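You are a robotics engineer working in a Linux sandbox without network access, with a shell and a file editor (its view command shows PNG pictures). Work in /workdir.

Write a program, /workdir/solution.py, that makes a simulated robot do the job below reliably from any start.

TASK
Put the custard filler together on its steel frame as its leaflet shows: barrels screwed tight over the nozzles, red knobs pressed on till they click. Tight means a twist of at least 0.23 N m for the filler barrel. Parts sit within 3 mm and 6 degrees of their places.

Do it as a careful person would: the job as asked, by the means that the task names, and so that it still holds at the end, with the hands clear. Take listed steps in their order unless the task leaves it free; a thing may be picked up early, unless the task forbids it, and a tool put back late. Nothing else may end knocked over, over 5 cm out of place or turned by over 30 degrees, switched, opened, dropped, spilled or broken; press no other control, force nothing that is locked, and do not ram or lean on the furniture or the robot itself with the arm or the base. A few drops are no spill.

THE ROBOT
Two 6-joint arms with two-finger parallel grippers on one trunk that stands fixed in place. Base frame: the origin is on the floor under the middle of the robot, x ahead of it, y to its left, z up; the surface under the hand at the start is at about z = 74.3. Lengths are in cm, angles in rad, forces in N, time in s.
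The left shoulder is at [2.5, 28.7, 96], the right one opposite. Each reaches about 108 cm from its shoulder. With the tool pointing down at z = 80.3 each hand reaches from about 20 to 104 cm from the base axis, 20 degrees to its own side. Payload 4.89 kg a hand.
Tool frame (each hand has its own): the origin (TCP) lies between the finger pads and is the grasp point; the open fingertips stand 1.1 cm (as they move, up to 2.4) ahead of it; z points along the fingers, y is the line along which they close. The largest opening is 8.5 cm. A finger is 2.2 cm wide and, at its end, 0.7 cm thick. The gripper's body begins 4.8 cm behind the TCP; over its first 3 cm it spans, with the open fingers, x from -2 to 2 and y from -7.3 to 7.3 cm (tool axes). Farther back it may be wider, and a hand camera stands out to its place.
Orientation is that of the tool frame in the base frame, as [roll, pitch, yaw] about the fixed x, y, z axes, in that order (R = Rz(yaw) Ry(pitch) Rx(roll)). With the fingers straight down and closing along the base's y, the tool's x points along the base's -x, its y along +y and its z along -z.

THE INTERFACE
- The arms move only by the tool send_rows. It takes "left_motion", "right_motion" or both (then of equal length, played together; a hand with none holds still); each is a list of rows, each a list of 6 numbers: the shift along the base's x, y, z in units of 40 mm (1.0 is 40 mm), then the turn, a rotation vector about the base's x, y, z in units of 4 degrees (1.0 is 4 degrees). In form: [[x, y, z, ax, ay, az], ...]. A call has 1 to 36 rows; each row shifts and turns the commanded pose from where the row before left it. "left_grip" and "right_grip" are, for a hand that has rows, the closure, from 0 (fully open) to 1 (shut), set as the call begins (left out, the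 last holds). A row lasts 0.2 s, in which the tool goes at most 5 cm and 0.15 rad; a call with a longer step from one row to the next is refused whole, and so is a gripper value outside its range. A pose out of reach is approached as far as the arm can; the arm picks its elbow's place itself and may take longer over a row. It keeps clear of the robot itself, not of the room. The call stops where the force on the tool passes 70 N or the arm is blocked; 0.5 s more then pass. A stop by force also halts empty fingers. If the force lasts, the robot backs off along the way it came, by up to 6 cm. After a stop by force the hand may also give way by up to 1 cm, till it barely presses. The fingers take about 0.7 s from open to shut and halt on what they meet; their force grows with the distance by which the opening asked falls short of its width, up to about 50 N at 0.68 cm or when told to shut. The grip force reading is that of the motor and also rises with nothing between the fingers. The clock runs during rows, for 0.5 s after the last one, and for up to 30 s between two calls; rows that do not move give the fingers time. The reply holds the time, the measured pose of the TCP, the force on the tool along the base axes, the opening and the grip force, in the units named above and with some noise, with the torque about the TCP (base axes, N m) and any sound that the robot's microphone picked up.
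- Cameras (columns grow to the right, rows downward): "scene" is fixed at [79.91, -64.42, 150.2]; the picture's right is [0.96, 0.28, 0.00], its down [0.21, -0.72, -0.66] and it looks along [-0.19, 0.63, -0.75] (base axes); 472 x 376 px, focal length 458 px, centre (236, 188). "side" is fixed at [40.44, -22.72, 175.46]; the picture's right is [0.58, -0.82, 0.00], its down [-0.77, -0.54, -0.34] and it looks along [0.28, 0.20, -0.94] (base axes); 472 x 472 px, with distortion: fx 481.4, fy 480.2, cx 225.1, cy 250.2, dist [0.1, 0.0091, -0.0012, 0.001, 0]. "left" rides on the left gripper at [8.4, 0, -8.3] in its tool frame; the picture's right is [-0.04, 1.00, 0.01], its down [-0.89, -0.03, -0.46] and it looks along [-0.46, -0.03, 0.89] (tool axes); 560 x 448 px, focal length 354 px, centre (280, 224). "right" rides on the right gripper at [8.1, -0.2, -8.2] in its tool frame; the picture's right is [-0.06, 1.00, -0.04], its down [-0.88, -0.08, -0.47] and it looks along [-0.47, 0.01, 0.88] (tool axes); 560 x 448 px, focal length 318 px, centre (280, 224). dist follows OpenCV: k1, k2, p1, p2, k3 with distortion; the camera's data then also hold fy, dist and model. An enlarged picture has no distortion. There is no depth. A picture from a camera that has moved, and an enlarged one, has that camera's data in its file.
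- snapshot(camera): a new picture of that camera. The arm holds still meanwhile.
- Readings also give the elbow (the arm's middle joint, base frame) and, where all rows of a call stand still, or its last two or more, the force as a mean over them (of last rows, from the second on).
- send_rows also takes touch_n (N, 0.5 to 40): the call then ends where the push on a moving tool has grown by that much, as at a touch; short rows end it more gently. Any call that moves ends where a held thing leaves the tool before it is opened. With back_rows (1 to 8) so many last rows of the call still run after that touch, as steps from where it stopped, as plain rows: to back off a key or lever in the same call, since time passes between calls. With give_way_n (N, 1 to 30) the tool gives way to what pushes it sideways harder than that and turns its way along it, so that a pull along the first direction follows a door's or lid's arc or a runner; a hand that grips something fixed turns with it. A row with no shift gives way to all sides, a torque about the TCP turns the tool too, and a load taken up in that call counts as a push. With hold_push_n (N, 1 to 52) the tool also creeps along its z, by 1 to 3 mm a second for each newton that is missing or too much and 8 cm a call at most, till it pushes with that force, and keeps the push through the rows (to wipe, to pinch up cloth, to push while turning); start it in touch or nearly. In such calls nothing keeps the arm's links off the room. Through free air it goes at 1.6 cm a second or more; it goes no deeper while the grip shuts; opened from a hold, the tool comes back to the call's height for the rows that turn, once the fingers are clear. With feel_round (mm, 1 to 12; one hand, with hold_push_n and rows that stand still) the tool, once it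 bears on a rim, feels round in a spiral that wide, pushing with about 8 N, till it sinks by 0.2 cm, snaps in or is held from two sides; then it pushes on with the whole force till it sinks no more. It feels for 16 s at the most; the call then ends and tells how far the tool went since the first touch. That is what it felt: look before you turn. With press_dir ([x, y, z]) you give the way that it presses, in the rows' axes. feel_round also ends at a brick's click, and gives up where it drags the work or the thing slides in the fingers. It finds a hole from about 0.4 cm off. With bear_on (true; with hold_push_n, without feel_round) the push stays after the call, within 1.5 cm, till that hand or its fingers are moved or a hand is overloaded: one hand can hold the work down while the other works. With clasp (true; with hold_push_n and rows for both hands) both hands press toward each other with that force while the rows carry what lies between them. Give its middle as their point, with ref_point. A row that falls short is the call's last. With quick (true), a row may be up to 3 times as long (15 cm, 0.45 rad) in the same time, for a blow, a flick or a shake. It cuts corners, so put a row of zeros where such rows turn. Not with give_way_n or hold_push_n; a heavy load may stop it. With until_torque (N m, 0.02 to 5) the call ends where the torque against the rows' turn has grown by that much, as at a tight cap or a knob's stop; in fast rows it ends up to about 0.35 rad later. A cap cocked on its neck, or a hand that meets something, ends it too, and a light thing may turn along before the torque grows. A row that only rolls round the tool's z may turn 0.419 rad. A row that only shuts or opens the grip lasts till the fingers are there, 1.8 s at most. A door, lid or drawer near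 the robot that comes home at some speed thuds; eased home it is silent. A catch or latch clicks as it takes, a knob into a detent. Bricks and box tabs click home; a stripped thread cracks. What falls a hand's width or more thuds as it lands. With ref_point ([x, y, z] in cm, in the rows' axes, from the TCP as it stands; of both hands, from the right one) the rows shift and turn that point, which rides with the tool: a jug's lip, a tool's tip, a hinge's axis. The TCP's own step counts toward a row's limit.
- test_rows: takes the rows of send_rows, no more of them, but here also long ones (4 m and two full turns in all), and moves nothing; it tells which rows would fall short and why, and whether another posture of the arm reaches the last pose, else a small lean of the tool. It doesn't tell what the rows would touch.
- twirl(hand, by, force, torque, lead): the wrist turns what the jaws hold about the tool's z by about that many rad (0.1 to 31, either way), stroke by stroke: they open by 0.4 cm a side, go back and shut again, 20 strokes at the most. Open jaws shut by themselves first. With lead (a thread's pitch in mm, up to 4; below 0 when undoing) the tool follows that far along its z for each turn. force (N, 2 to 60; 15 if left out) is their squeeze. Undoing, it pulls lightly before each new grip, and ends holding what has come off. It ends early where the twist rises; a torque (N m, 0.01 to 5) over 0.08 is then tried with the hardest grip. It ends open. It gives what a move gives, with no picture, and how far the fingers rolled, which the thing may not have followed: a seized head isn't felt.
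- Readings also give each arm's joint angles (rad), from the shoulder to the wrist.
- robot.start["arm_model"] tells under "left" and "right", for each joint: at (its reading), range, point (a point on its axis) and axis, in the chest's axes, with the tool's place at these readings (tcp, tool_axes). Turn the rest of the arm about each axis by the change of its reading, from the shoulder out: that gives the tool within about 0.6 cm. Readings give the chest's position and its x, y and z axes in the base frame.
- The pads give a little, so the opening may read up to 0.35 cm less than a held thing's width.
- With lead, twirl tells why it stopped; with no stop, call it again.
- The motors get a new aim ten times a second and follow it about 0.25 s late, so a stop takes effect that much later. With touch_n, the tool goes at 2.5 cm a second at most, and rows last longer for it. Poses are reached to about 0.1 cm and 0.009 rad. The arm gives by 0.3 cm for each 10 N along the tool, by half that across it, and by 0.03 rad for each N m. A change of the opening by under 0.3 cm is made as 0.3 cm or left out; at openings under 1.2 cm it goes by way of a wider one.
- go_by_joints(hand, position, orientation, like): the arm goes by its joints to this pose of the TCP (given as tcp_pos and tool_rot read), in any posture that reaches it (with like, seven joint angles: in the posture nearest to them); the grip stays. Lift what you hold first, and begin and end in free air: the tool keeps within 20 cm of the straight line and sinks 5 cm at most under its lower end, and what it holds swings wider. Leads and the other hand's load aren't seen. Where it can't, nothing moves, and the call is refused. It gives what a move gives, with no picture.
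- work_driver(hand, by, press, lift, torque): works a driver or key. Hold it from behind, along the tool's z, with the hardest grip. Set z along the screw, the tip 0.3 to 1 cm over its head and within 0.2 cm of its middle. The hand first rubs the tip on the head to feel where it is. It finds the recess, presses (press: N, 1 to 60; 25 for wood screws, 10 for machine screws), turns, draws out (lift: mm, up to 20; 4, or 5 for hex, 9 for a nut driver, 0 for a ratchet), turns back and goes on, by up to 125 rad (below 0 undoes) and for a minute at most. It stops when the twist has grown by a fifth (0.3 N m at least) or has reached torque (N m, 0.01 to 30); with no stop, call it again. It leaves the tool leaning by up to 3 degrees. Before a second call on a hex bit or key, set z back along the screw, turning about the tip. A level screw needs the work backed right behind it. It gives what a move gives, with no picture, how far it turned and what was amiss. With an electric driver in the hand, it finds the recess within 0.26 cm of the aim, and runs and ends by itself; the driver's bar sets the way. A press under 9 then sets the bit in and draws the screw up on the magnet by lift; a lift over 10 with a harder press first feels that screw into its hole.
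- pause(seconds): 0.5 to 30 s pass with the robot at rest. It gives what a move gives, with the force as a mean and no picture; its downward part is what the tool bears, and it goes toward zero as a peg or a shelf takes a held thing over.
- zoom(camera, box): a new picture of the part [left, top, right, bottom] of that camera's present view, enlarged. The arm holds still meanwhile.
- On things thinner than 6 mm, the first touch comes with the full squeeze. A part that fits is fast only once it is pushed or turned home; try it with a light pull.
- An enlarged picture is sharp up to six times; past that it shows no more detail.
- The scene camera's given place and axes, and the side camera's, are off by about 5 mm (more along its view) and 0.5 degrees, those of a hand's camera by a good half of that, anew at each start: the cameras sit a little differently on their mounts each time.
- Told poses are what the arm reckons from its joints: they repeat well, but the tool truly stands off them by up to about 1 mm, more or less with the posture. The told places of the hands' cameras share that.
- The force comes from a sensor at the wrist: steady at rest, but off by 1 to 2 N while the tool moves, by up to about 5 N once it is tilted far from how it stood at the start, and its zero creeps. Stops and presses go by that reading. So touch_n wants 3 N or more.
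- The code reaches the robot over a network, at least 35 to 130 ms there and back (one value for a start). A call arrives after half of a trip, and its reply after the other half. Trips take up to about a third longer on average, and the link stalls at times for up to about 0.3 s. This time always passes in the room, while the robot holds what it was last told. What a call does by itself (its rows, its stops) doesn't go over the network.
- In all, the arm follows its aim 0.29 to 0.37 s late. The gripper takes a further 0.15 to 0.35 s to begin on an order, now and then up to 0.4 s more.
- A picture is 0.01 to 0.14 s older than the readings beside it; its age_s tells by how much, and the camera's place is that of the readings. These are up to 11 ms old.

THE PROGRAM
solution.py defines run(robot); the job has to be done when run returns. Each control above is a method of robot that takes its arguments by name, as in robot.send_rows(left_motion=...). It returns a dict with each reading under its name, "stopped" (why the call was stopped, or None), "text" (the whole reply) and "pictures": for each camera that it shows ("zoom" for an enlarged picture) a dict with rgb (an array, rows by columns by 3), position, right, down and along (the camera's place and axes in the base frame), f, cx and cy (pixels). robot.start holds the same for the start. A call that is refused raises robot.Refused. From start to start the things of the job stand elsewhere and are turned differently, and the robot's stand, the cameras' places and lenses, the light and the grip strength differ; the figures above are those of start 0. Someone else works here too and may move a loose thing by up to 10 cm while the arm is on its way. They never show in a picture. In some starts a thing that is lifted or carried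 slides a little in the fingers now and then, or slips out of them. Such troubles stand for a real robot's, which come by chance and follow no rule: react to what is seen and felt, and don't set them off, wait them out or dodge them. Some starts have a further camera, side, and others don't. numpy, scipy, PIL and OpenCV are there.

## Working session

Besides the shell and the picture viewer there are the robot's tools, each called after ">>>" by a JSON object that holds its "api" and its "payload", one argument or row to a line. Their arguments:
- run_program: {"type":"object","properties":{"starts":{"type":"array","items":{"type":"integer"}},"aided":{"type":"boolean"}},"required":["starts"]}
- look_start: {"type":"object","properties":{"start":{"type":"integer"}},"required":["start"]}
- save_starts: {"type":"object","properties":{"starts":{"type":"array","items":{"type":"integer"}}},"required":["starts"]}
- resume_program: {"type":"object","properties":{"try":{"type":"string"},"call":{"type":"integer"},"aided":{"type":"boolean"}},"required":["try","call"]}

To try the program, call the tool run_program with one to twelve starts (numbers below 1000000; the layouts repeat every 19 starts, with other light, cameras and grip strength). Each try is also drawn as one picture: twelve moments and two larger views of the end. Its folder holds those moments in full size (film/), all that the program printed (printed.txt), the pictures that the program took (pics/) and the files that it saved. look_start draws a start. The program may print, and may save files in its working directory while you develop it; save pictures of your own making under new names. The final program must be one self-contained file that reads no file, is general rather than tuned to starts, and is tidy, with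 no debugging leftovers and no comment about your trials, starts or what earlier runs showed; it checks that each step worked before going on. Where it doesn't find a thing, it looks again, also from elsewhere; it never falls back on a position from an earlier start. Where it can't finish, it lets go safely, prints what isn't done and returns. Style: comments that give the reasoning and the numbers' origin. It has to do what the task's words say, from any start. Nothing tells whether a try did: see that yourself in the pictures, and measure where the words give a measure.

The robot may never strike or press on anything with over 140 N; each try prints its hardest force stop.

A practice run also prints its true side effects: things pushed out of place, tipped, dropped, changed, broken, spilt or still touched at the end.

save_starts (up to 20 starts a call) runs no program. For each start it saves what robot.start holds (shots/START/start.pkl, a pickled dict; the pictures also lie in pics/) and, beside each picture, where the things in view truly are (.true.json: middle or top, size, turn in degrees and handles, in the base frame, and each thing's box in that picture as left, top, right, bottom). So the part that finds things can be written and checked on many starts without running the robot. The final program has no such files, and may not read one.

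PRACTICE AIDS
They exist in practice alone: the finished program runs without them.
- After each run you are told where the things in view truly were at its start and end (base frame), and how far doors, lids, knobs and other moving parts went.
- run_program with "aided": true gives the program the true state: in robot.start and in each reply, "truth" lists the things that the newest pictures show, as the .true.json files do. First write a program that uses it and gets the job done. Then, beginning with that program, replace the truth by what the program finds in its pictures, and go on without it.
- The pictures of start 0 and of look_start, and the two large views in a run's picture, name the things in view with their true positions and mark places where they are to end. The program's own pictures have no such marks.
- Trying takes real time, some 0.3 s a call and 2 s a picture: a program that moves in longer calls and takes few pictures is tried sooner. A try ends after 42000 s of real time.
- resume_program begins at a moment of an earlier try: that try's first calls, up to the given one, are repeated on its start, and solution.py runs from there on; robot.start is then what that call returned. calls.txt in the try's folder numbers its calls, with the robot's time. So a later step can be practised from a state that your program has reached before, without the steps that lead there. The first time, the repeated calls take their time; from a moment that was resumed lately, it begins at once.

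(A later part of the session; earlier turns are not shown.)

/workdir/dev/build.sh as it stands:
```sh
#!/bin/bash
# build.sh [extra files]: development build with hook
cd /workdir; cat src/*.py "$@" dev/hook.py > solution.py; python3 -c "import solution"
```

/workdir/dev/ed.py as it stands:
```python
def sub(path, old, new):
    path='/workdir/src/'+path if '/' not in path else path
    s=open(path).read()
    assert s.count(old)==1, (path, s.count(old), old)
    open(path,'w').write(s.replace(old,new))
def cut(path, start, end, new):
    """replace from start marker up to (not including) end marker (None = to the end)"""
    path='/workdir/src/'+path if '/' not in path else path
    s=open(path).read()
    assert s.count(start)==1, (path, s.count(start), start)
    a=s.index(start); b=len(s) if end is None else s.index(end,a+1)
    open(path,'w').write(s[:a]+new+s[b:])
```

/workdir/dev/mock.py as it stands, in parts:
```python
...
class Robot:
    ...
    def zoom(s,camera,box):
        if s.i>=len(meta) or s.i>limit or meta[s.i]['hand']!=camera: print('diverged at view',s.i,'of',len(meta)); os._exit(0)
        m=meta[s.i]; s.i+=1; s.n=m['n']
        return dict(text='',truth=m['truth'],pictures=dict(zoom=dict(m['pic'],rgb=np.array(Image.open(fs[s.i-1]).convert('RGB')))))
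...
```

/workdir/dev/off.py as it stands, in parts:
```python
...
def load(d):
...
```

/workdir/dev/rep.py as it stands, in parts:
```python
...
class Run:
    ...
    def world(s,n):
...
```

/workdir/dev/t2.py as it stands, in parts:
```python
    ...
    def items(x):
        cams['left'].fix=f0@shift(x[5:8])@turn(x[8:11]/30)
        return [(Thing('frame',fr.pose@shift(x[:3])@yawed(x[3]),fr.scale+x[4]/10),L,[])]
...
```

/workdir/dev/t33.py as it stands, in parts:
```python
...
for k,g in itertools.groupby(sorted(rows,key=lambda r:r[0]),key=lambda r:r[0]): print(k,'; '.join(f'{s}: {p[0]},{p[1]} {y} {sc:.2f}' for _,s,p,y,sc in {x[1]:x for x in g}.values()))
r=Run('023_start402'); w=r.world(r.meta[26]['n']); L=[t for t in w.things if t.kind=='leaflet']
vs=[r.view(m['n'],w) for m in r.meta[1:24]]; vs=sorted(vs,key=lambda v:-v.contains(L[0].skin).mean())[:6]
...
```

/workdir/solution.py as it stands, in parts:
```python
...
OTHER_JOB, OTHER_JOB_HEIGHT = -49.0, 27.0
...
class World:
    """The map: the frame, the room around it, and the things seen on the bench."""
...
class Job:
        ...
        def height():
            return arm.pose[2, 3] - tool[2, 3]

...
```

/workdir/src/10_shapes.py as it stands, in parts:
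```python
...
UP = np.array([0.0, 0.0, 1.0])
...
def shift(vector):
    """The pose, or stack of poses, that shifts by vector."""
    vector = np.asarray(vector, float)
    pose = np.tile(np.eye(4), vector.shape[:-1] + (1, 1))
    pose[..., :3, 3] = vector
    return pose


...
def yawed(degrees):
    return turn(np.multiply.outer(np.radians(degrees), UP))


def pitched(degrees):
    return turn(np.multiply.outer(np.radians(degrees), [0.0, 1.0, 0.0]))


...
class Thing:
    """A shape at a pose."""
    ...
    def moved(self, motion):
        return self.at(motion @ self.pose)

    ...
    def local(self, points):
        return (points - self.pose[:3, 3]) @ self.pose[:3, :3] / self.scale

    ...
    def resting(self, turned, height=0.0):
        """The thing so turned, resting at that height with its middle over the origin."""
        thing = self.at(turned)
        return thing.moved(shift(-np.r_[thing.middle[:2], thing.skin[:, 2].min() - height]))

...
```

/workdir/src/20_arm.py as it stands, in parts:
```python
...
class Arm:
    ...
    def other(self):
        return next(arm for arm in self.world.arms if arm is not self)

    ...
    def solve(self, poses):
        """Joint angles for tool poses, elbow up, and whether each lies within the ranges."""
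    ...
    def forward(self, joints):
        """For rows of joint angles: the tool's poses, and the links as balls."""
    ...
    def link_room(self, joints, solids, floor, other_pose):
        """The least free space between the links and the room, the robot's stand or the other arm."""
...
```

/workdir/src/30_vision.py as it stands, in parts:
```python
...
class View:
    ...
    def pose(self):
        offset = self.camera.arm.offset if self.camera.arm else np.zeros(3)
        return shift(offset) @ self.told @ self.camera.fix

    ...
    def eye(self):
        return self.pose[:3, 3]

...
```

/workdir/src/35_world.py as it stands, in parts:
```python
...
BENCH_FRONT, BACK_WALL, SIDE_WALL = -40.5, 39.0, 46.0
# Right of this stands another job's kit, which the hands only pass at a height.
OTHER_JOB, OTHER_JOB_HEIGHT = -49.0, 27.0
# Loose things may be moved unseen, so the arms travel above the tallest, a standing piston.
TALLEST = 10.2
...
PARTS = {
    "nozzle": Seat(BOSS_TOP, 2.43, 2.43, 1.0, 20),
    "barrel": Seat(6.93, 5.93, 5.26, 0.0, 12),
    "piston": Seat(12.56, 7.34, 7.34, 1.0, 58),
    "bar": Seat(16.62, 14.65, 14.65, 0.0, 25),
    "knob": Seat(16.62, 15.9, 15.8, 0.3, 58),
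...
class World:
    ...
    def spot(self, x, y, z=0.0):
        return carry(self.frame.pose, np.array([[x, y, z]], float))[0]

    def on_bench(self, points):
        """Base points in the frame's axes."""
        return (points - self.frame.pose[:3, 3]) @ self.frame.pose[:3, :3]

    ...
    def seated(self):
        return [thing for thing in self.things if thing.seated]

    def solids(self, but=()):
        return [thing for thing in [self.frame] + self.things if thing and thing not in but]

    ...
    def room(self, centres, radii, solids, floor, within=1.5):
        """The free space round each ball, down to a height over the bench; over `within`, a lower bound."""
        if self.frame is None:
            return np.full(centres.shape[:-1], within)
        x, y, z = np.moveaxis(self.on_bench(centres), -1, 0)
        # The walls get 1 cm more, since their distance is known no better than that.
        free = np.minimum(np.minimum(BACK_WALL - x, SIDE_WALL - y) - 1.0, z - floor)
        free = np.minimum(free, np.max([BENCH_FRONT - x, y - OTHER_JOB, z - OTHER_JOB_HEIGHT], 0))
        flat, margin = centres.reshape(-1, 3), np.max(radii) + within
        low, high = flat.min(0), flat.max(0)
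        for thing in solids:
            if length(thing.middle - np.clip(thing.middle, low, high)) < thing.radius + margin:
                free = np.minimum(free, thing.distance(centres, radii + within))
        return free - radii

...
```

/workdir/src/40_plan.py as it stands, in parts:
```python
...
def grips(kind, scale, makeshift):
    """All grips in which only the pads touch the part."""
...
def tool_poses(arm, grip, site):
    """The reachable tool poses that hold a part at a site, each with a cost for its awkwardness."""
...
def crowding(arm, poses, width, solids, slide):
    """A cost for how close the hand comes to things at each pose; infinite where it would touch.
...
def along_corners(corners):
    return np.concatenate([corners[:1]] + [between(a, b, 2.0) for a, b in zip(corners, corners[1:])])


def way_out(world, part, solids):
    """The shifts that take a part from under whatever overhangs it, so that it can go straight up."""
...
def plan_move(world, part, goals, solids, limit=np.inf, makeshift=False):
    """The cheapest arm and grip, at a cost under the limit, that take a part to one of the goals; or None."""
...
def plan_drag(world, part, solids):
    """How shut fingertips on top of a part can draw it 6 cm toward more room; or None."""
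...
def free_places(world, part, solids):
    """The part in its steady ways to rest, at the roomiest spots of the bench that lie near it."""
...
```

>>> {"api": "run_program", "payload": {
  "starts": [570,572,573,574,576,579,583,584,585,586,587,588]
}}

```text
start 570: the program ran to its end; ended at 1107 s after 532 calls; force stops 0; side effects: none; picture: runs/027_start570/film.png
truly, at the start (base frame, cm): push bar middle [62.0, -3.9, 76.4], turned -109.0 degrees; steel nozzle middle [68.7, -20.6, 76.6], turned -10.0 degrees; white piston middle [51.2, -17.4, 79.0], turned -41.0 degrees; steel nozzle middle [48.8, -9.6, 76.6], turned -12.0 degrees; white piston middle [79.4, -18.2, 79.0], turned -101.0 degrees; steel nozzle middle [76.8, 20.6, 76.6], turned -72.0 degrees; white piston middle [79.4, -12.3, 79.0], turned 135.0 degrees; filler barrel middle [58.5, 19.3, 76.4], turned 125.0 degrees; red knob middle [62.0, 12.7, 75.3], turned 157.0 degrees; filler barrel middle [92.2, 12.1, 76.4], turned 12.0 degrees; red knob middle [76.1, -27.8, 75.3], turned -17.0 degrees; filler barrel middle [80.8, 0.5, 76.4], turned 44.0 degrees; red knob middle [49.6, -27.5, 75.3], turned -71.0 degrees; nozzle rack middle [73.9, 13.8, 75.9], turned -127.0 degrees; small nylon mould middle [56.1, -34.6, 76.1], turned -86.0 degrees; small nylon mould middle [48.5, -44.8, 76.1], turned -81.0 degrees
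truly, at the end (base frame, cm): push bar middle [73.6, -5.3, 89.6], turned 76.0 degrees; steel nozzle middle [75.2, 1.5, 79.1], turned -172.0 degrees; white piston middle [71.8, -12.1, 86.3], turned -125.0 degrees; steel nozzle middle [73.5, -5.3, 79.1], turned -87.0 degrees; white piston middle [75.2, 1.5, 86.3], turned 136.0 degrees; steel nozzle middle [71.7, -12.2, 79.1], turned -176.0 degrees; white piston middle [73.5, -5.3, 86.3], turned 40.0 degrees; filler barrel middle [71.8, -12.2, 83.3], turned -98.0 degrees; red knob middle [73.5, -5.3, 91.2], turned 14.0 degrees; filler barrel middle [73.5, -5.3, 83.3], turned -103.0 degrees; red knob middle [71.8, -12.1, 91.1], turned -141.0 degrees; filler barrel middle [75.2, 1.5, 83.3], turned -103.0 degrees; red knob middle [75.2, 1.5, 91.2], turned -135.0 degrees
Trying again: a nozzle is no longer where it was.
The custard filler is together.

start 572: the program ran to its end; ended at 1119 s after 509 calls; force stops 0; side effects: none; picture: runs/027_start572/film.png
truly, at the start (base frame, cm): push bar middle [50.5, 30.1, 75.6], turned -76.0 degrees; steel nozzle middle [75.2, 52.9, 76.1], turned -70.0 degrees; white piston middle [59.2, 29.4, 78.6], turned -120.0 degrees; steel nozzle middle [40.8, 18.6, 76.1], turned 42.0 degrees; white piston middle [76.0, 31.7, 78.6], turned 64.0 degrees; steel nozzle middle [41.6, 51.9, 76.1], turned -31.0 degrees; white piston middle [72.0, 35.2, 78.6], turned 51.0 degrees; filler barrel middle [58.4, 57.9, 75.9], turned -72.0 degrees; red knob middle [54.4, 13.3, 74.8], turned 86.0 degrees; filler barrel middle [67.2, 66.5, 75.9], turned -85.0 degrees; red knob middle [59.0, 18.2, 74.8], turned 146.0 degrees; filler barrel middle [83.1, 57.5, 75.9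], turned 86.0 degrees; red knob middle [71.0, 13.8, 74.8], turned 34.0 degrees; small nylon mould middle [48.8, -3.0, 75.3], turned -109.0 degrees; small nylon mould middle [67.4, -7.9, 75.3], turned -48.0 degrees; small nylon mould middle [49.4, -14.0, 75.3], turned -128.0 degrees
truly, at the end (base frame, cm): push bar middle [65.7, 29.3, 89.8], turned -91.0 degrees; steel nozzle middle [65.5, 21.9, 78.7], turned -150.0 degrees; white piston middle [65.6, 21.9, 86.3], turned 169.0 degrees; steel nozzle middle [65.6, 29.4, 78.7], turned -35.0 degrees; white piston middle [65.7, 29.3, 86.3], turned -7.0 degrees; steel nozzle middle [65.8, 36.7, 78.7], turned -130.0 degrees; white piston middle [65.8, 36.8, 86.4], turned -40.0 degrees; filler barrel middle [65.6, 21.9, 83.1], turned 164.0 degrees; red knob middle [65.7, 29.3, 91.4], turned 36.0 degrees; filler barrel middle [65.7, 29.3, 83.1], turned 60.0 degrees; red knob middle [65.8, 36.8, 91.4], turned 85.0 degrees; filler barrel middle [65.8, 36.8, 83.1], turned 124.0 degrees; red knob middle [65.6, 21.9, 91.4], turned -26.0 degrees
Trying again: a nozzle is no longer where it was.
The custard filler is together.

start 573: the program ran to its end; ended at 1253 s after 609 calls; force stops 0; side effects: none; picture: runs/027_start573/film.png
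truly, at the start (base frame, cm): push bar middle [59.4, 31.8, 76.1], turned -85.0 degrees; steel nozzle middle [45.1, 37.2, 76.4], turned 77.0 degrees; white piston middle [77.3, 31.9, 78.9], turned 159.0 degrees; steel nozzle middle [72.1, 32.0, 76.4], turned 26.0 degrees; white piston middle [78.7, 40.4, 78.9], turned -84.0 degrees; steel nozzle middle [65.2, 62.1, 76.4], turned 66.0 degrees; white piston middle [76.5, 25.3, 78.9], turned -171.0 degrees; filler barrel middle [56.8, 58.4, 76.2], turned 62.0 degrees; red knob middle [65.3, 16.1, 75.1], turned -7.0 degrees; filler barrel middle [40.6, 26.0, 76.2], turned -106.0 degrees; red knob middle [73.7, 9.7, 75.1], turned 92.0 degrees; filler barrel middle [40.3, 50.4, 76.2], turned -127.0 degrees; red knob middle [52.6, 7.3, 75.1], turned -117.0 degrees; nozzle rack middle [61.0, 48.4, 76.0], turned -93.0 degrees; small nylon mould middle [63.5, 2.2, 75.7], turned -67.0 degrees; bar rest middle [59.3, 29.9, 74.8], turned -63.0 degrees
truly, at the end (base frame, cm): push bar middle [65.7, 32.0, 89.8], turned -77.0 degrees; steel nozzle middle [67.3, 24.7, 79.0], turned 19.0 degrees; white piston middle [64.0, 39.1, 86.5], turned 92.0 degrees; steel nozzle middle [64.0, 39.0, 79.0], turned -31.0 degrees; white piston middle [65.6, 31.9, 86.5], turned -162.0 degrees; steel nozzle middle [65.6, 31.9, 79.0], turned 27.0 degrees; white piston middle [67.3, 24.8, 86.5], turned 123.0 degrees; filler barrel middle [65.6, 31.9, 83.3], turned -71.0 degrees; red knob middle [67.2, 24.8, 91.5], turned 5.0 degrees; filler barrel middle [67.2, 24.8, 83.3], turned 30.0 degrees; red knob middle [64.0, 39.1, 91.5], turned -171.0 degrees; filler barrel middle [64.0, 39.0, 83.3], turned -6.0 degrees; red knob middle [65.6, 31.9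, 91.5], turned -154.0 degrees
Trying again: a barrel is no longer where it was.
Trying again: the barrel slipped out.
Trying again: the barrel slipped out.
Trying again: a rest is no longer where it was.
Trying again: the knob slipped out.
The custard filler is together.

start 574: the program ran to its end; ended at 1058 s after 487 calls; force stops 0; side effects: none; picture: runs/027_start574/film.png
truly, at the start (base frame, cm): push bar middle [57.7, 35.8, 75.1], turned 87.0 degrees; steel nozzle middle [55.6, 62.3, 75.4], turned 147.0 degrees; white piston middle [48.4, 29.7, 77.8], turned 21.0 degrees; steel nozzle middle [59.6, 73.5, 75.4], turned -21.0 degrees; white piston middle [73.2, 14.1, 77.8], turned 6.0 degrees; steel nozzle middle [74.8, 36.5, 75.4], turned -129.0 degrees; white piston middle [53.9, 4.8, 77.8], turned -118.0 degrees; filler barrel middle [44.7, 50.9, 75.2], turned -80.0 degrees; red knob middle [41.5, 25.3, 74.1], turned -161.0 degrees; filler barrel middle [38.7, 63.6, 75.2], turned -84.0 degrees; red knob middle [50.4, 20.1, 74.1], turned 27.0 degrees; filler barrel middle [47.8, 36.6, 75.2], turned 26.0 degrees; red knob middle [59.7, 20.1, 74.1], turned -160.0 degrees; small nylon mould middle [60.2, 0.7, 74.9], turned -126.0 degrees; nozzle rack middle [61.5, 56.8, 74.6], turned -63.0 degrees; small nylon mould middle [62.5, -9.3, 74.9], turned -90.0 degrees
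truly, at the end (base frame, cm): push bar middle [69.1, 35.0, 88.5], turned -82.0 degrees; steel nozzle middle [68.3, 42.0, 77.9], turned 32.0 degrees; white piston middle [70.1, 27.9, 85.2], turned 178.0 degrees; steel nozzle middle [70.0, 27.9, 77.9], turned -128.0 degrees; steel nozzle middle [69.1, 35.0, 77.9], turned 149.0 degrees; white piston middle [69.2, 35.0, 85.2], turned -161.0 degrees; filler barrel middle [69.1, 35.0, 82.1], turned -109.0 degrees; red knob middle [70.1, 27.9, 90.1], turned -5.0 degrees; filler barrel middle [68.2, 42.0, 82.1], turned 118.0 degrees; red knob middle [69.2, 35.0, 90.1], turned -26.0 degrees; filler barrel middle [70.0, 27.9, 82.1], turned -172.0 degrees; red knob middle [68.2, 42.0, 90.1], turned 137.0 degrees
The custard filler is together.

start 576: the program ran to its end; ended at 1027 s after 479 calls; force stops 0; side effects: none; picture: runs/027_start576/film.png
truly, at the start (base frame, cm): push bar middle [62.3, -5.2, 75.0], turned 73.0 degrees; steel nozzle middle [84.2, 31.4, 75.4], turned 10.0 degrees; white piston middle [56.5, 6.5, 77.9], turned 176.0 degrees; steel nozzle middle [85.5, 5.0, 75.4], turned 91.0 degrees; white piston middle [76.6, -11.4, 77.9], turned -137.0 degrees; steel nozzle middle [76.7, -4.2, 75.4], turned 64.0 degrees; white piston middle [62.5, -25.8, 77.9], turned 87.0 degrees; filler barrel middle [55.0, 15.1, 75.2], turned -116.0 degrees; red knob middle [65.2, -21.4, 74.1], turned 84.0 degrees; filler barrel middle [51.9, 25.8, 75.2], turned 24.0 degrees; red knob middle [51.8, -17.4, 74.1], turned 170.0 degrees; filler barrel middle [94.6, 25.1, 75.2], turned -119.0 degrees; red knob middle [84.6, -1.0, 74.1], turned 71.0 degrees; nozzle rack middle [72.3, 19.9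, 74.6], turned -126.0 degrees; small nylon mould middle [48.1, -33.2, 74.8], turned -121.0 degrees; small nylon mould middle [63.5, -35.7, 74.8], turned -72.0 degrees
truly, at the end (base frame, cm): push bar middle [72.0, -3.8, 88.9], turned -103.0 degrees; steel nozzle middle [70.3, -11.0, 77.9], turned -105.0 degrees; white piston middle [71.9, -3.8, 85.5], turned 72.0 degrees; steel nozzle middle [73.7, 3.3, 77.9], turned 46.0 degrees; white piston middle [70.2, -11.0, 85.5], turned 149.0 degrees; steel nozzle middle [71.9, -3.8, 77.9], turned -169.0 degrees; white piston middle [73.6, 3.4, 85.5], turned 23.0 degrees; filler barrel middle [71.9, -3.8, 82.3], turned -66.0 degrees; red knob middle [71.9, -3.8, 90.6], turned 0.0 degrees; filler barrel middle [70.3, -11.0, 82.3], turned -73.0 degrees; red knob middle [70.2, -11.0, 90.6], turned 148.0 degrees; filler barrel middle [73.6, 3.4, 82.3], turned -49.0 degrees; red knob middle [73.6, 3.4, 90.6], turned -23.0 degrees
The custard filler is together.

start 579: the program ran to its end; ended at 1128 s after 518 calls; force stops 0; side effects: none; picture: runs/027_start579/film.png
truly, at the start (base frame, cm): push bar middle [51.0, 23.0, 75.9], turned -71.0 degrees; steel nozzle middle [42.7, 42.6, 76.3], turned 169.0 degrees; white piston middle [60.7, 26.9, 78.8], turned 1.0 degrees; steel nozzle middle [54.9, 51.4, 76.3], turned 150.0 degrees; white piston middle [83.5, 9.0, 78.8], turned -81.0 degrees; steel nozzle middle [82.4, 62.9, 76.3], turned -101.0 degrees; white piston middle [75.6, 37.1, 78.8], turned -72.0 degrees; filler barrel middle [40.8, 61.5, 76.1], turned -90.0 degrees; red knob middle [56.7, 29.2, 75.0], turned -171.0 degrees; filler barrel middle [79.3, 22.4, 76.1], turned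 139.0 degrees; red knob middle [75.0, 10.3, 75.0], turned -139.0 degrees; filler barrel middle [52.9, 61.3, 76.1], turned 92.0 degrees; red knob middle [42.4, 26.0, 75.0], turned -124.0 degrees; small nylon mould middle [63.0, -3.3, 75.6], turned -125.0 degrees; nozzle rack middle [56.5, 45.6, 75.5], turned -66.0 degrees; small nylon mould middle [62.7, -14.2, 75.6], turned -45.0 degrees
truly, at the end (base frame, cm): push bar middle [67.3, 30.6, 89.6], turned 103.0 degrees; steel nozzle middle [68.9, 23.6, 78.8], turned 101.0 degrees; white piston middle [67.3, 30.6, 86.2], turned -86.0 degrees; steel nozzle middle [65.6, 37.6, 78.8], turned 44.0 degrees; white piston middle [65.6, 37.6, 86.2], turned -162.0 degrees; steel nozzle middle [67.3, 30.5, 78.8], turned -168.0 degrees; white piston middle [68.9, 23.5, 86.2], turned -168.0 degrees; filler barrel middle [67.3, 30.5, 83.1], turned -119.0 degrees; red knob middle [68.9, 23.5, 91.2], turned 112.0 degrees; filler barrel middle [68.9, 23.5, 83.1], turned -92.0 degrees; red knob middle [67.3, 30.6, 91.2], turned 154.0 degrees; filler barrel middle [65.6, 37.6, 83.1], turned -165.0 degrees; red knob middle [65.6, 37.6, 91.2], turned 169.0 degrees
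The custard filler is together.

start 583: the program ran to its end; ended at 1022 s after 474 calls; force stops 0; side effects: none; picture: runs/027_start583/film.png
truly, at the start (base frame, cm): push bar middle [70.0, 30.6, 76.3], turned -91.0 degrees; steel nozzle middle [71.5, 64.2, 76.5], turned -176.0 degrees; white piston middle [88.9, 33.1, 78.9], turned 150.0 degrees; steel nozzle middle [90.5, 49.2, 76.5], turned -66.0 degrees; white piston middle [91.7, 17.6, 78.9], turned -160.0 degrees; steel nozzle middle [63.3, 60.7, 76.5], turned -48.0 degrees; white piston middle [76.9, 31.3, 78.9], turned -164.0 degrees; filler barrel middle [58.8, 49.6, 76.3], turned -136.0 degrees; red knob middle [75.5, 9.9, 75.3], turned -149.0 degrees; filler barrel middle [55.8, 34.3, 76.3], turned 172.0 degrees; red knob middle [94.3, 23.9, 75.3], turned 171.0 degrees; filler barrel middle [91.7, 58.0, 76.3], turned 130.0 degrees; red knob middle [99.0, 13.8, 75.3], turned 107.0 degrees; small nylon mould middle [78.0, 0.9, 76.0], turned -42.0 degrees; small nylon mould middle [77.2, -9.3, 76.0], turned -61.0 degrees; bar rest middle [70.0, 30.6, 75.0], turned -91.0 degrees
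truly, at the end (base frame, cm): push bar middle [82.7, 34.4, 89.5], turned 103.0 degrees; steel nozzle middle [82.7, 34.3, 79.0], turned 116.0 degrees; white piston middle [82.8, 34.3, 86.2], turned 53.0 degrees; steel nozzle middle [84.3, 27.5, 79.0], turned -164.0 degrees; white piston middle [81.2, 41.2, 86.2], turned 114.0 degrees; steel nozzle middle [81.2, 41.2, 79.0], turned -104.0 degrees; white piston middle [84.3, 27.5, 86.2], turned 100.0 degrees; filler barrel middle [82.7, 34.3, 83.2], turned -169.0 degrees; red knob middle [81.2, 41.2, 91.0], turned 135.0 degrees; filler barrel middle [84.3, 27.5, 83.2], turned -34.0 degrees; red knob middle [84.3, 27.5, 91.0], turned 75.0 degrees; filler barrel middle [81.1, 41.2, 83.2], turned -166.0 degrees; red knob middle [82.8, 34.3, 91.0], turned 60.0 degrees
The custard filler is together.

start 584: the program ran to its end; ended at 1246 s after 483 calls; force stops 0; side effects: none; picture: runs/027_start584/film.png
truly, at the start (base frame, cm): push bar middle [58.2, 15.4, 77.0], turned -128.0 degrees; steel nozzle middle [60.1, 39.1, 77.3], turned 140.0 degrees; white piston middle [47.1, 10.1, 79.8], turned -113.0 degrees; steel nozzle middle [75.6, -0.5, 77.3], turned 60.0 degrees; white piston middle [83.9, -15.4, 79.8], turned -144.0 degrees; steel nozzle middle [78.3, 13.0, 77.3], turned -113.0 degrees; white piston middle [67.2, -6.6, 79.8], turned -53.0 degrees; filler barrel middle [71.9, 45.1, 77.1], turned 114.0 degrees; red knob middle [67.7, -15.8, 76.0], turned 148.0 degrees; filler barrel middle [77.2, 37.8, 77.1], turned 17.0 degrees; red knob middle [54.5, -6.3, 76.0], turned 14.0 degrees; filler barrel middle [81.1, 22.0, 77.1], turned 96.0 degrees; red knob middle [52.6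, 3.4, 76.0], turned -138.0 degrees; nozzle rack middle [63.2, 28.6, 76.5], turned -92.0 degrees; small nylon mould middle [54.6, -18.7, 76.6], turned -141.0 degrees; small nylon mould middle [65.5, -22.1, 76.6], turned -81.0 degrees
truly, at the end (base frame, cm): push bar middle [58.2, 15.4, 77.0], turned -128.0 degrees; steel nozzle middle [70.3, 19.6, 79.8], turned -107.0 degrees; white piston middle [69.3, 12.4, 87.3], turned 179.0 degrees; steel nozzle middle [69.3, 12.3, 79.8], turned 2.0 degrees; white piston middle [92.7, -15.8, 76.2], turned -83.0 degrees; steel nozzle middle [68.3, 5.1, 79.8], turned 179.0 degrees; white piston middle [68.3, 5.2, 87.3], turned -110.0 degrees; filler barrel middle [69.3, 12.4, 84.2], turned -108.0 degrees; red knob middle [67.7, -15.8, 76.0], turned 148.0 degrees; filler barrel middle [68.3, 5.1, 84.2], turned -41.0 degrees; red knob middle [54.5, -6.3, 76.0], turned 14.0 degrees; filler barrel middle [70.3, 19.6, 84.2], turned -11.0 degrees; red knob middle [52.6, 3.4, 76.0], turned -138.0 degrees
Trying again: the fingers missed the nozzle.
Trying again: the piston slipped out.
Trying again: a piston couldn't be gripped where it lay.
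Trying again: a piston couldn't be gripped where it lay.
Trying again: a piston couldn't be gripped where it lay.
Trying again: a piston couldn't be gripped where it lay.
Trying again: a piston couldn't be gripped where it lay.
Trying again: a piston couldn't be gripped where it lay.
Trying again: a piston couldn't be gripped where it lay.
Trying again: a piston couldn't be gripped where it lay.
Trying again: a piston couldn't be gripped where it lay.
Trying again: a piston couldn't be gripped where it lay.
Trying again: a piston couldn't be gripped where it lay.
Trying again: a piston couldn't be gripped where it lay.
Trying again: a piston couldn't be gripped where it lay.
Trying again: a piston couldn't be gripped where it lay.
Giving up: too many setbacks.
Not done: 1 x piston, 1 x bar, 3 x knob

start 585: the program ran to its end; ended at 1322 s after 598 calls; force stops 0; side effects: none; picture: runs/027_start585/film.png
truly, at the start (base frame, cm): push bar middle [64.9, 14.9, 76.7], turned -88.0 degrees; steel nozzle middle [53.6, 31.1, 77.0], turned 58.0 degrees; white piston middle [84.0, -1.9, 79.3], turned 99.0 degrees; steel nozzle middle [66.7, -8.5, 77.0], turned -46.0 degrees; white piston middle [47.6, 17.6, 79.3], turned 112.0 degrees; steel nozzle middle [89.5, 23.8, 77.0], turned 165.0 degrees; white piston middle [48.5, -6.7, 79.3], turned 30.0 degrees; filler barrel middle [70.6, 46.2, 76.7], turned -108.0 degrees; red knob middle [77.4, -18.5, 75.7], turned 99.0 degrees; filler barrel middle [51.9, 7.0, 76.7], turned 16.0 degrees; red knob middle [59.2, -2.6, 75.7], turned -145.0 degrees; filler barrel middle [50.7, 41.8, 76.7], turned 40.0 degrees; red knob middle [68.2, -12.1, 75.7], turned 111.0 degrees; nozzle rack middle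 [75.8, 29.2, 76.2], turned -70.0 degrees; small nylon mould middle [69.8, -24.8, 76.5], turned -93.0 degrees; small nylon mould middle [60.8, -29.2, 76.5], turned -52.0 degrees
truly, at the end (base frame, cm): push bar middle [73.6, 9.9, 89.7], turned -93.0 degrees; steel nozzle middle [73.9, 16.9, 79.4], turned -84.0 degrees; white piston middle [73.1, 3.0, 86.5], turned -34.0 degrees; steel nozzle middle [73.1, 3.1, 79.4], turned 134.0 degrees; white piston middle [74.0, 16.9, 86.5], turned -21.0 degrees; steel nozzle middle [73.5, 10.0, 79.4], turned 22.0 degrees; white piston middle [73.5, 10.0, 86.5], turned 131.0 degrees; filler barrel middle [73.9, 16.9, 83.5], turned 15.0 degrees; red knob middle [73.1, 3.0, 91.3], turned -130.0 degrees; filler barrel middle [73.1, 3.0, 83.5], turned 86.0 degrees; red knob middle [73.6, 10.0, 91.3], turned 101.0 degrees; filler barrel middle [73.5, 10.0, 83.5], turned 63.0 degrees; red knob middle [74.0, 16.9, 91.3], turned -9.0 degrees
Trying again: the nozzle slipped out.
Trying again: the nozzle slipped out.
Trying again: the piston slipped out.
Trying again: the knob slipped out.
The custard filler is together.

start 586: the program ran to its end; ended at 986 s after 493 calls; force stops 0; side effects: none; picture: runs/027_start586/film.png
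truly, at the start (base frame, cm): push bar middle [57.2, 10.3, 75.7], turned -82.0 degrees; steel nozzle middle [78.4, 10.0, 75.9], turned 15.0 degrees; white piston middle [65.8, 6.2, 78.4], turned 140.0 degrees; steel nozzle middle [84.0, 4.6, 75.9], turned 35.0 degrees; white piston middle [78.6, -4.7, 78.4], turned -82.0 degrees; steel nozzle middle [50.4, 19.3, 75.9], turned 45.0 degrees; white piston middle [84.3, 14.0, 78.4], turned -93.0 degrees; filler barrel middle [54.1, 35.2, 75.7], turned -109.0 degrees; red knob middle [61.6, -15.6, 74.7], turned 111.0 degrees; filler barrel middle [84.2, 22.1, 75.7], turned 157.0 degrees; red knob middle [69.9, -11.8, 74.7], turned 9.0 degrees; filler barrel middle [70.0, 35.2, 75.7], turned -97.0 degrees; red knob middle [52.4, 4.6, 74.7], turned -140.0 degrees; nozzle rack middle [70.2, 25.9, 75.2], turned -91.0 degrees; bar rest middle [59.1, 9.0, 74.4], turned -96.0 degrees; small nylon mould middle [66.9, -22.0, 75.3], turned -117.0 degrees
truly, at the end (base frame, cm): push bar middle [72.6, 8.9, 89.1], turned -96.0 degrees; steel nozzle middle [71.8, 1.8, 78.4], turned -148.0 degrees; white piston middle [73.3, 16.0, 85.8], turned 84.0 degrees; steel nozzle middle [73.3, 16.1, 78.4], turned -22.0 degrees; white piston middle [72.6, 8.9, 85.8], turned -139.0 degrees; steel nozzle middle [72.6, 8.9, 78.4], turned 1.0 degrees; white piston middle [71.9, 1.8, 85.8], turned -139.0 degrees; filler barrel middle [72.6, 8.9, 82.7], turned 93.0 degrees; red knob middle [72.6, 8.9, 90.7], turned 75.0 degrees; filler barrel middle [71.9, 1.8, 82.7], turned 142.0 degrees; red knob middle [71.9, 1.8, 90.7], turned -27.0 degrees; filler barrel middle [73.3, 16.1, 82.7], turned 116.0 degrees; red knob middle [73.3, 16.0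, 90.7], turned 173.0 degrees
Trying again: a nozzle is no longer where it was.
Trying again: a rack is no longer where it was.
The custard filler is together.

start 587: the program ran to its end; ended at 1107 s after 520 calls; force stops 0; side effects: none; picture: runs/027_start587/film.png
truly, at the start (base frame, cm): push bar middle [64.2, 31.3, 76.8], turned -106.0 degrees; steel nozzle middle [67.7, 5.0, 77.1], turned 53.0 degrees; white piston middle [51.9, 17.3, 79.5], turned -154.0 degrees; steel nozzle middle [93.3, 44.3, 77.1], turned -15.0 degrees; white piston middle [86.8, 23.5, 79.5], turned -45.0 degrees; steel nozzle middle [91.2, 35.8, 77.1], turned 59.0 degrees; white piston middle [63.9, 10.6, 79.5], turned 165.0 degrees; filler barrel middle [80.5, 59.8, 76.8], turned 150.0 degrees; red knob middle [87.2, 19.2, 75.8], turned 164.0 degrees; filler barrel middle [88.3, 51.8, 76.8], turned 18.0 degrees; red knob middle [78.1, 12.7, 75.8], turned 159.0 degrees; filler barrel middle [56.4, 42.5, 76.8], turned 1.0 degrees; red knob middle [84.1, 30.8, 75.8], turned 136.0 degrees; small nylon mould middle [56.6, -7.3, 76.5], turned -67.0 degrees; bar rest middle [64.2, 31.3, 75.5], turned -106.0 degrees; small nylon mould middle [61.5, -14.9, 76.5], turned -99.0 degrees
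truly, at the end (base frame, cm): push bar middle [79.1, 26.8, 90.2], turned 81.0 degrees; steel nozzle middle [80.2, 33.9, 79.6], turned -46.0 degrees; white piston middle [80.3, 33.8, 86.9], turned 97.0 degrees; steel nozzle middle [79.1, 26.8, 79.6], turned -145.0 degrees; white piston middle [77.9, 19.7, 86.9], turned -174.0 degrees; steel nozzle middle [77.9, 19.7, 79.6], turned -51.0 degrees; white piston middle [79.1, 26.8, 86.9], turned 56.0 degrees; filler barrel middle [80.2, 33.8, 83.8], turned 36.0 degrees; red knob middle [80.3, 33.8, 91.8], turned 14.0 degrees; filler barrel middle [79.1, 26.8, 83.8], turned 46.0 degrees; red knob middle [77.9, 19.7, 91.8], turned -39.0 degrees; filler barrel middle [77.9, 19.7, 83.8], turned 9.0 degrees; red knob middle [79.1, 26.8, 91.8], turned 15.0 degrees
The custard filler is together.

start 588: the program ran to its end; ended at 1097 s after 531 calls; force stops 0; side effects: none; picture: runs/027_start588/film.png
truly, at the start (base frame, cm): push bar middle [59.7, 1.3, 75.2], turned -33.0 degrees; steel nozzle middle [52.0, 12.0, 75.8], turned -58.0 degrees; white piston middle [73.1, -10.1, 78.3], turned 70.0 degrees; steel nozzle middle [68.9, -14.7, 75.8], turned -170.0 degrees; white piston middle [59.4, -16.1, 78.3], turned -120.0 degrees; steel nozzle middle [53.1, 30.2, 75.8], turned 3.0 degrees; white piston middle [49.8, -3.2, 78.3], turned 91.0 degrees; filler barrel middle [85.1, 30.1, 75.5], turned -15.0 degrees; red knob middle [52.3, -18.2, 74.4], turned -28.0 degrees; filler barrel middle [57.2, 37.7, 75.5], turned -57.0 degrees; red knob middle [77.3, -7.5, 74.4], turned 136.0 degrees; filler barrel middle [69.6, 32.3, 75.5], turned -83.0 degrees; red knob middle [77.8, 8.3, 74.4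], turned 147.0 degrees; small nylon mould middle [52.8, -26.0, 75.2], turned -90.0 degrees; small nylon mould middle [65.6, -28.9, 75.2], turned -96.0 degrees; bar rest middle [58.7, -1.0, 74.1], turned -87.0 degrees
truly, at the end (base frame, cm): push bar middle [71.3, 5.7, 89.3], turned -97.0 degrees; steel nozzle middle [71.2, 5.7, 78.3], turned -154.0 degrees; white piston middle [70.4, -1.7, 85.9], turned -26.0 degrees; steel nozzle middle [72.1, 13.0, 78.3], turned 84.0 degrees; white piston middle [71.2, 5.7, 85.9], turned 156.0 degrees; steel nozzle middle [70.4, -1.7, 78.3], turned -116.0 degrees; white piston middle [72.0, 13.0, 85.9], turned -2.0 degrees; filler barrel middle [70.4, -1.7, 82.7], turned -74.0 degrees; red knob middle [71.2, 5.7, 91.0], turned -100.0 degrees; filler barrel middle [72.0, 13.0, 82.7], turned -89.0 degrees; red knob middle [70.4, -1.7, 91.0], turned 20.0 degrees; filler barrel middle [71.2, 5.7, 82.7], turned 124.0 degrees; red knob middle [72.0, 13.0, 91.0], turned -165.0 degrees
Trying again: the barrel slipped out.
Trying again: the barrel slipped out.
The custard filler is together.
```

```bash
cd /workdir && cp solution.py dev/final_027.py; ls runs/027_start584/film | tail -4; ls runs/027_start584/pics/*.png | sort -V | tail -3; ls runs/027_start574/pics/*.png | sort -V | tail -2; tail -12 runs/027_start584/calls.txt; python - <<'EOF'
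import glob,cv2,numpy as np,os
def last(d,k): return sorted(glob.glob(f'/workdir/runs/{d}/pics/*zoom.png'),key=lambda f:int(os.path.basename(f).split('_')[0]))[-k:]
fs=last('027_start584',2)+last('027_start574',1)
cv2.imwrite('/workdir/pics/m1.png',np.hstack([cv2.resize(cv2.imread(f),(480,384)) for f in fs]))
EOF
```

```text
08_463s.png
09_804s.png
10_1009s.png
11_1246s.png
runs/027_start584/pics/522_zoom.png
runs/027_start584/pics/525_zoom.png
runs/027_start584/pics/528_zoom.png
runs/027_start574/pics/530_zoom.png
runs/027_start574/pics/531_zoom.png
472 1194.0 s zoom
473 1194.2 s test_rows
474 1198.6 s send_rows
475 1198.7 s zoom
476 1215.4 s test_rows
477 1219.8 s send_rows
478 1219.9 s zoom
479 1220.0 s test_rows
480 1224.5 s send_rows
481 1224.5 s zoom
482 1241.0 s test_rows
483 1245.7 s send_rows
```

View /workdir/pics/m1.png

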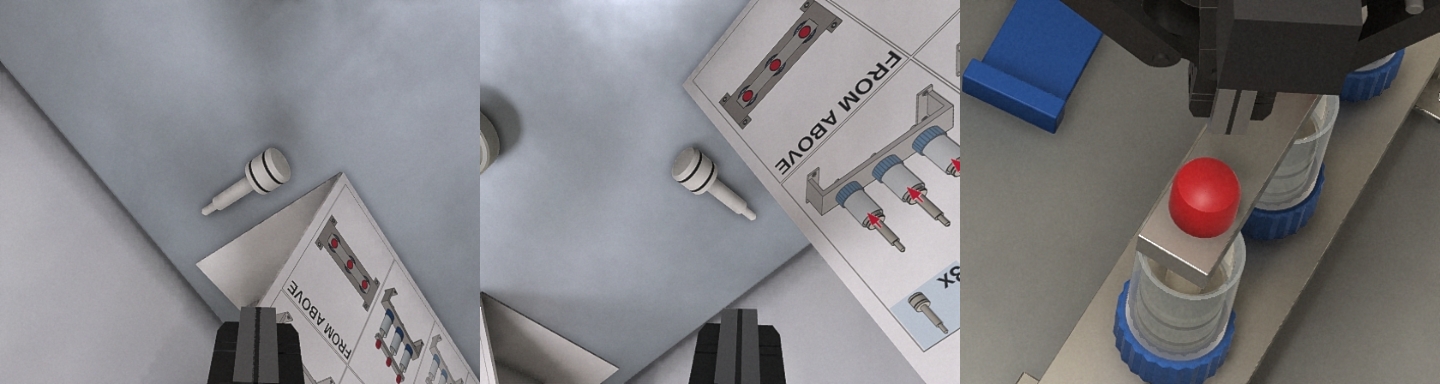

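```bash
cd /workdir/dev && cat > t35.py <<'EOF'
from rep import *
r=Run('024_start413'); w=r.world(r.meta[-1]['n'])
for a in w.arms: a.told=a.aim=a.parking; a.joints=a.solve(a.told)[0]; a.grip=None
w.things=[t for t in w.things if not (t.seated and t.kind in('bar','knob'))]; w.things.remove([t for t in w.seated() if t.kind=='piston'][0])
L=[t for t in w.things if t.kind=='leaflet'][0]
p=Thing('piston',np.eye(4),w.frame.scale).resting(yawed(L.yaw)@pitched(90)).moved(shift([92.7,-15.8,w.bench])); w.things.append(p)
print(w.on_bench(p.middle), L.local(p.middle)*L.scale, 21*L.scale)
S=w.solids(but=[p]); places=free_places(w,p,S)
for mk in (False,True):
    t=time.time(); pl=plan_move(w,p,places,S,makeshift=mk); print(mk,pl and (pl.cost,pl.arm.name,pl.pick.empty[0][:3,2]),round(time.time()-t))
    for a in w.arms:
        n=ok=0
        for g in grips('piston',p.scale,mk):
            T,c=tool_poses(a,g,p); n+=len(T)
            if len(T): ok+=np.isfinite(crowding(a,T,g.opening,S,0)).sum()
        print('  ',a.name,'reachable',n,'hand free',ok)
pl=plan_drag(w,p,S); print('drag',pl and (pl.cost,pl.arm.name,pl.pick.loaded[1][:3,3]-pl.pick.loaded[0][:3,3]))
EOF
python t35.py; awk '{print $2,$4}' ../runs/027_start584/calls.txt | sed -n 368,410p | tr '\n' ';'
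```

```text
[ 27.1  -24.56   1.55] [  6.66 -23.7    5.05] 19.639315989835545
False None 1
   left reachable 194 hand free 0
   right reachable 496 hand free 43
True None 6
   left reachable 1203 hand free 0
   right reachable 3466 hand free 475
drag None
836.4 send_rows;837.8 send_rows;840.0 send_rows;841.5 send_rows;843.0 send_rows;844.4 send_rows;845.9 send_rows;847.4 send_rows;848.8 send_rows;849.9 send_rows;850.9 send_rows;852.6 send_rows;854.1 send_rows;855.8 send_rows;855.8 zoom;855.9 zoom;856.6 test_rows;860.6 send_rows;861.9 send_rows;862.0 test_rows;867.4 send_rows;867.5 zoom;869.2 send_rows;869.3 zoom;872.5 send_rows;873.9 send_rows;874.8 send_rows;875.6 send_rows;877.8 send_rows;879.3 send_rows;879.3 test_rows;881.6 send_rows;881.7 zoom;881.8 test_rows;884.3 send_rows;884.4 zoom;902.9 test_rows;906.8 send_rows;906.9 zoom;907.0 test_rows;911.4 send_rows;911.5 zoom;929.4 test_rows;
```

```bash
cd /workdir/dev && head -7 t35.py > t36.py && cat >> t36.py <<'EOF'
S=w.solids(but=[p]); a=w.arms[1]; sh=way_out(w,p,S); C=collections.Counter(); ex=[]
for g in grips('piston',p.scale,False)+grips('piston',p.scale,True)[::3]:
    T,c=tool_poses(a,g,p)
    if not len(T): continue
    for tool in T[np.isfinite(crowding(a,T,g.opening,S,0))]:
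        for back in (4,8):
            near=tool@shift(-back*UP); E=np.array([tool,near,shift(max(w.bench+TALLEST+4.4-near[2,3],.5)*UP)@near]); Ld=[tool]+[shift(b)@tool for b in sh]; Ld=np.array(Ld+[shift((TALLEST+1.4)*UP)@Ld[-1]])
            j,re=a.solve(np.concatenate([along_corners(E),along_corners(Ld)]))
            lr=a.link_room(j,S,0,a.other.parking); P,links=a.forward(j); rm=w.room(links[...,:3],links[0,:,3],S,0,3.)
            i=np.unravel_index(rm.argmin(),rm.shape)
            k=(bool(re.all()),bool(lr.min()>.2),bool(np.isfinite(crowding(a,along_corners(E),g.opening,S,0).max())),bool(np.isfinite(crowding(a,along_corners(Ld),g.width,S,0).max())))
            C[k]+=1
            if C[k]<3: ex.append((k,tool[:3,2]@w.frame.pose[:3,:3],round(lr.min(),1),w.on_bench(links[i][:3])))
print(C); [print(e) for e in ex]
EOF
python t36.py
```

```text
[ 27.1  -24.56   1.55] [  6.66 -23.7    5.05] 19.639315989835545
Counter({(True, False, True, True): 313, (True, False, False, False): 26, (True, False, True, False): 22, (False, False, True, True): 22, (False, False, False, False): 19, (True, False, False, True): 18, (False, False, False, True): 3, (False, False, True, False): 3})
((False, False, False, False), array([-0.02,  0.17, -0.98]), np.float64(-3.8), array([-14.69, -53.14,  30.36]))
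((False, False, False, False), array([-0.02,  0.17, -0.98]), np.float64(-3.8), array([-14.69, -53.14,  30.36]))
((True, False, True, True), array([-0.03,  0.34, -0.94]), np.float64(-6.2), array([ 22.55, -49.72,  25.56]))
((True, False, True, True), array([-0.03,  0.34, -0.94]), np.float64(-6.2), array([ 22.55, -49.72,  25.56]))
((True, False, False, False), array([ 0.14,  0.19, -0.97]), np.float64(-3.3), array([  9.82, -46.79,  28.67]))
((True, False, False, False), array([ 0.14,  0.19, -0.97]), np.float64(-3.3), array([  9.82, -46.79,  28.67]))
((True, False, True, False), array([ 0.42,  0.34, -0.84]), np.float64(-7.6), array([ 10.61, -51.13,  21.88]))
((True, False, True, False), array([ 0.42,  0.34, -0.84]), np.float64(-8.4), array([  9.45, -51.92,  23.91]))
((False, False, True, True), array([-0.19,  0.32, -0.93]), np.float64(-8.1), array([-13.43, -55.69,  26.14]))
((False, False, True, True), array([-0.19,  0.32, -0.93]), np.float64(-8.1), array([-13.43, -55.69,  26.14]))
((False, False, False, True), array([-0.2 ,  0.48, -0.86]), np.float64(-7.1), array([ 24.17, -51.69,  25.42]))
((False, False, False, True), array([-0.22,  0.47, -0.85]), np.float64(-7.1), array([-13.14, -58.77,  27.06]))
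((True, False, False, True), array([ 0.72,  0.54, -0.45]), np.float64(-12.8), array([ -0.57, -56.28,   6.8 ]))
((True, False, False, True), array([ 0.72,  0.54, -0.45]), np.float64(-14.9), array([ -3.96, -58.35,  10.25]))
((False, False, True, False), array([-0.29,  0.26, -0.92]), np.float64(-8.2), array([-13.54, -54.97,  25.99]))
((False, False, True, False), array([-0.22,  0.14, -0.97]), np.float64(-6.1), array([-14.21, -53.23,  28.05]))
```

```bash
cd /workdir/dev && cat > t37.py <<'EOF'
from rep import *
import json
F={}
for d in sorted(glob.glob('/workdir/runs/0[12]*')):
    if os.path.basename(d)[:3] in('016','019','023','024'):
        r=Run(d); F[int(d.split('start')[1])%19]=r.meta[-1]['frame'][0]
S=collections.defaultdict(list); first=True
for f in glob.glob('/workdir/shots/*/pics/*.true.json'):
    P=F[int(f.split('/')[3])%19]; J=json.load(open(f)); J=J if isinstance(J,list) else J.get('things',J)
    for t in J:
        if first: print(t); first=False
        if 'centre' in t:
            c=(np.array(t['centre'])-P[:3,3])@P[:3,:3]
            if c[1]<-40: S[t['name']].append(np.r_[c,t.get('size',[0,0,0])])
for k,v in S.items(): v=np.array(v); print(k,len(v),v.min(0).round(0),v.max(0).round(0))
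EOF
python t37.py
```

```text
{'name': 'push bar', 'centre': [59.4, 31.8, 76.1], 'size': [18.9, 2.7, 1.2], 'yaw': -85.0, 'tilt': 0, 'foot_top_z': [75.6, 76.7], 'box': [224, 241, 276, 312]}
small nylon mould 64 [-16. -48.   2.   5.   5.   3.] [ -2. -40.   2.   6.   6.   4.]
```

```bash
cd /workdir/dev && head -7 t35.py > t38.py && cat >> t38.py <<'EOF'
import solution as so
S=w.solids(but=[p]); places=free_places(w,p,S)
for oj,h in ((-49,25),(-49,23),(-51,27),(-53,27)):
    for m in (so,sys.modules['off']): m.OTHER_JOB,m.OTHER_JOB_HEIGHT=oj,h
    World.room.__globals__.update(OTHER_JOB=oj,OTHER_JOB_HEIGHT=h)
    for name,pl in (('grip',plan_move(w,p,places,S,makeshift=True)),('drag',plan_drag(w,p,S))):
        if pl:
            links=pl.arm.forward(pl.arm.solve(pl.pick.empty[0])[0])[1][0]; c=w.on_bench(links[:,:3]); k=(c[:,1]<-44)&(c[:,2]<34)
            print(oj,h,name,round(pl.cost,1),pl.arm.name,c[k][::3].round(0).tolist())
        else: print(oj,h,name,None)
EOF
python t38.py
```

```text
[ 27.1  -24.56   1.55] [  6.66 -23.7    5.05] 19.639315989835545
-49 25 grip 8.6 right [[-60.0, -50.0, 21.0], [-6.0, -46.0, 34.0]]
-49 25 drag None
-49 23 grip 8.6 right [[-60.0, -50.0, 21.0], [-6.0, -46.0, 34.0]]
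-49 23 drag None
-51 27 grip None
-51 27 drag None
-53 27 grip 8.3 right [[-59.0, -50.0, 21.0], [-43.0, -44.0, 33.0]]
-53 27 drag None
```

```bash
cd /workdir/dev && cat > t39.py <<'EOF'
from rep import *
import multiprocessing as mp
RUNS=['024_start413','023_start405','023_start402','023_start407','024_start412','019_start304']
def one(i):
    g=np.random.default_rng(i); d=RUNS[i%6]; r=Run(d); w=r.world(r.meta[-1]['n'])
    for a in w.arms: a.told=a.aim=a.parking; a.joints=a.solve(a.told)[0]; a.grip=None
    kind,tilt=[('piston',90),('barrel',93),('knob',90),('nozzle',77)][i//6%4]
    later=list(PARTS)[list(PARTS).index(kind)+1:]; w.things=[t for t in w.things if not(t.seated and t.kind in later)]
    S=w.solids(); L=[t for t in S if t.kind=='leaflet'][0]
    while True:
        x,y=g.uniform(-39,37),g.uniform(-45,44)
        p=Thing(kind,np.eye(4),w.frame.scale).resting(yawed(g.uniform(0,360))@pitched(tilt)).moved(shift(w.spot(x,y)))
        l=L.local(p.middle)
        if w.room(p.skin,0,S,-np.inf).min()>0 and not(l[0]>0 and abs(l[1])<22): break
    pl=None; places=free_places(w,p,S)
    for how in('grip','makeshift','drag'):
        pl=plan_drag(w,p,S) if how=='drag' else plan_move(w,p,places,S,makeshift=how!='grip')
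        if pl: break
    return (how if pl else 'none',d[-3:],kind,round(x),round(y))
with mp.Pool(4) as p: R=p.map(one,range(480),1)
print(collections.Counter(r[0] for r in R)); print(sorted((r[3],r[4]) for r in R if r[0]=='none'))
EOF
./build.sh; time python t39.py; cat > /tmp/e64.py <<'EOF'
from ed import *
sub('35_world.py','''# Right of this stands another job's kit, which the hands only pass at a height.
OTHER_JOB, OTHER_JOB_HEIGHT = -49.0, 27.0
''','''# Right of this stands another job's kit, which the arms only pass at a height. The zones give
# that height from each x on: one for its flat parts, one for its leaflet at the back.
OTHER_JOB, OTHER_JOB_ZONES = -49.0, [(BENCH_FRONT, 19.0), (8.0, 27.0)]
''')
sub('35_world.py','''        free = np.minimum(free, np.max([BENCH_FRONT - x, y - OTHER_JOB, z - OTHER_JOB_HEIGHT], 0))
''','''        for front, height in OTHER_JOB_ZONES:
            free = np.minimum(free, np.max([front - x, y - OTHER_JOB, z - height], 0))
''')
EOF
PYTHONPATH=. python /tmp/e64.py; cp final_027.py ../solution.py
```

```text
Counter({'grip': 409, 'none': 43, 'makeshift': 20, 'drag': 8})
[(-4, 6), (-1, 3), (-1, 5), (2, -2), (3, 8), (4, -7), (5, 8), (7, 4), (16, -38), (19, -41), (21, -39), (22, -32), (22, 39), (23, -40), (24, -35), (24, -32), (25, -31), (26, -40), (27, 31), (28, -31), (28, -29), (28, -27), (29, -30), (29, -30), (29, -29), (30, -41), (30, -38), (31, -35), (31, 29), (31, 39), (31, 39), (32, 25), (32, 36), (32, 38), (33, -36), (33, 35), (34, -42), (34, 20), (34, 23), (34, 23), (34, 28), (35, 24), (35, 26)]
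real	9m0.036s
user	17m52.383s
sys	0m0.927s
```

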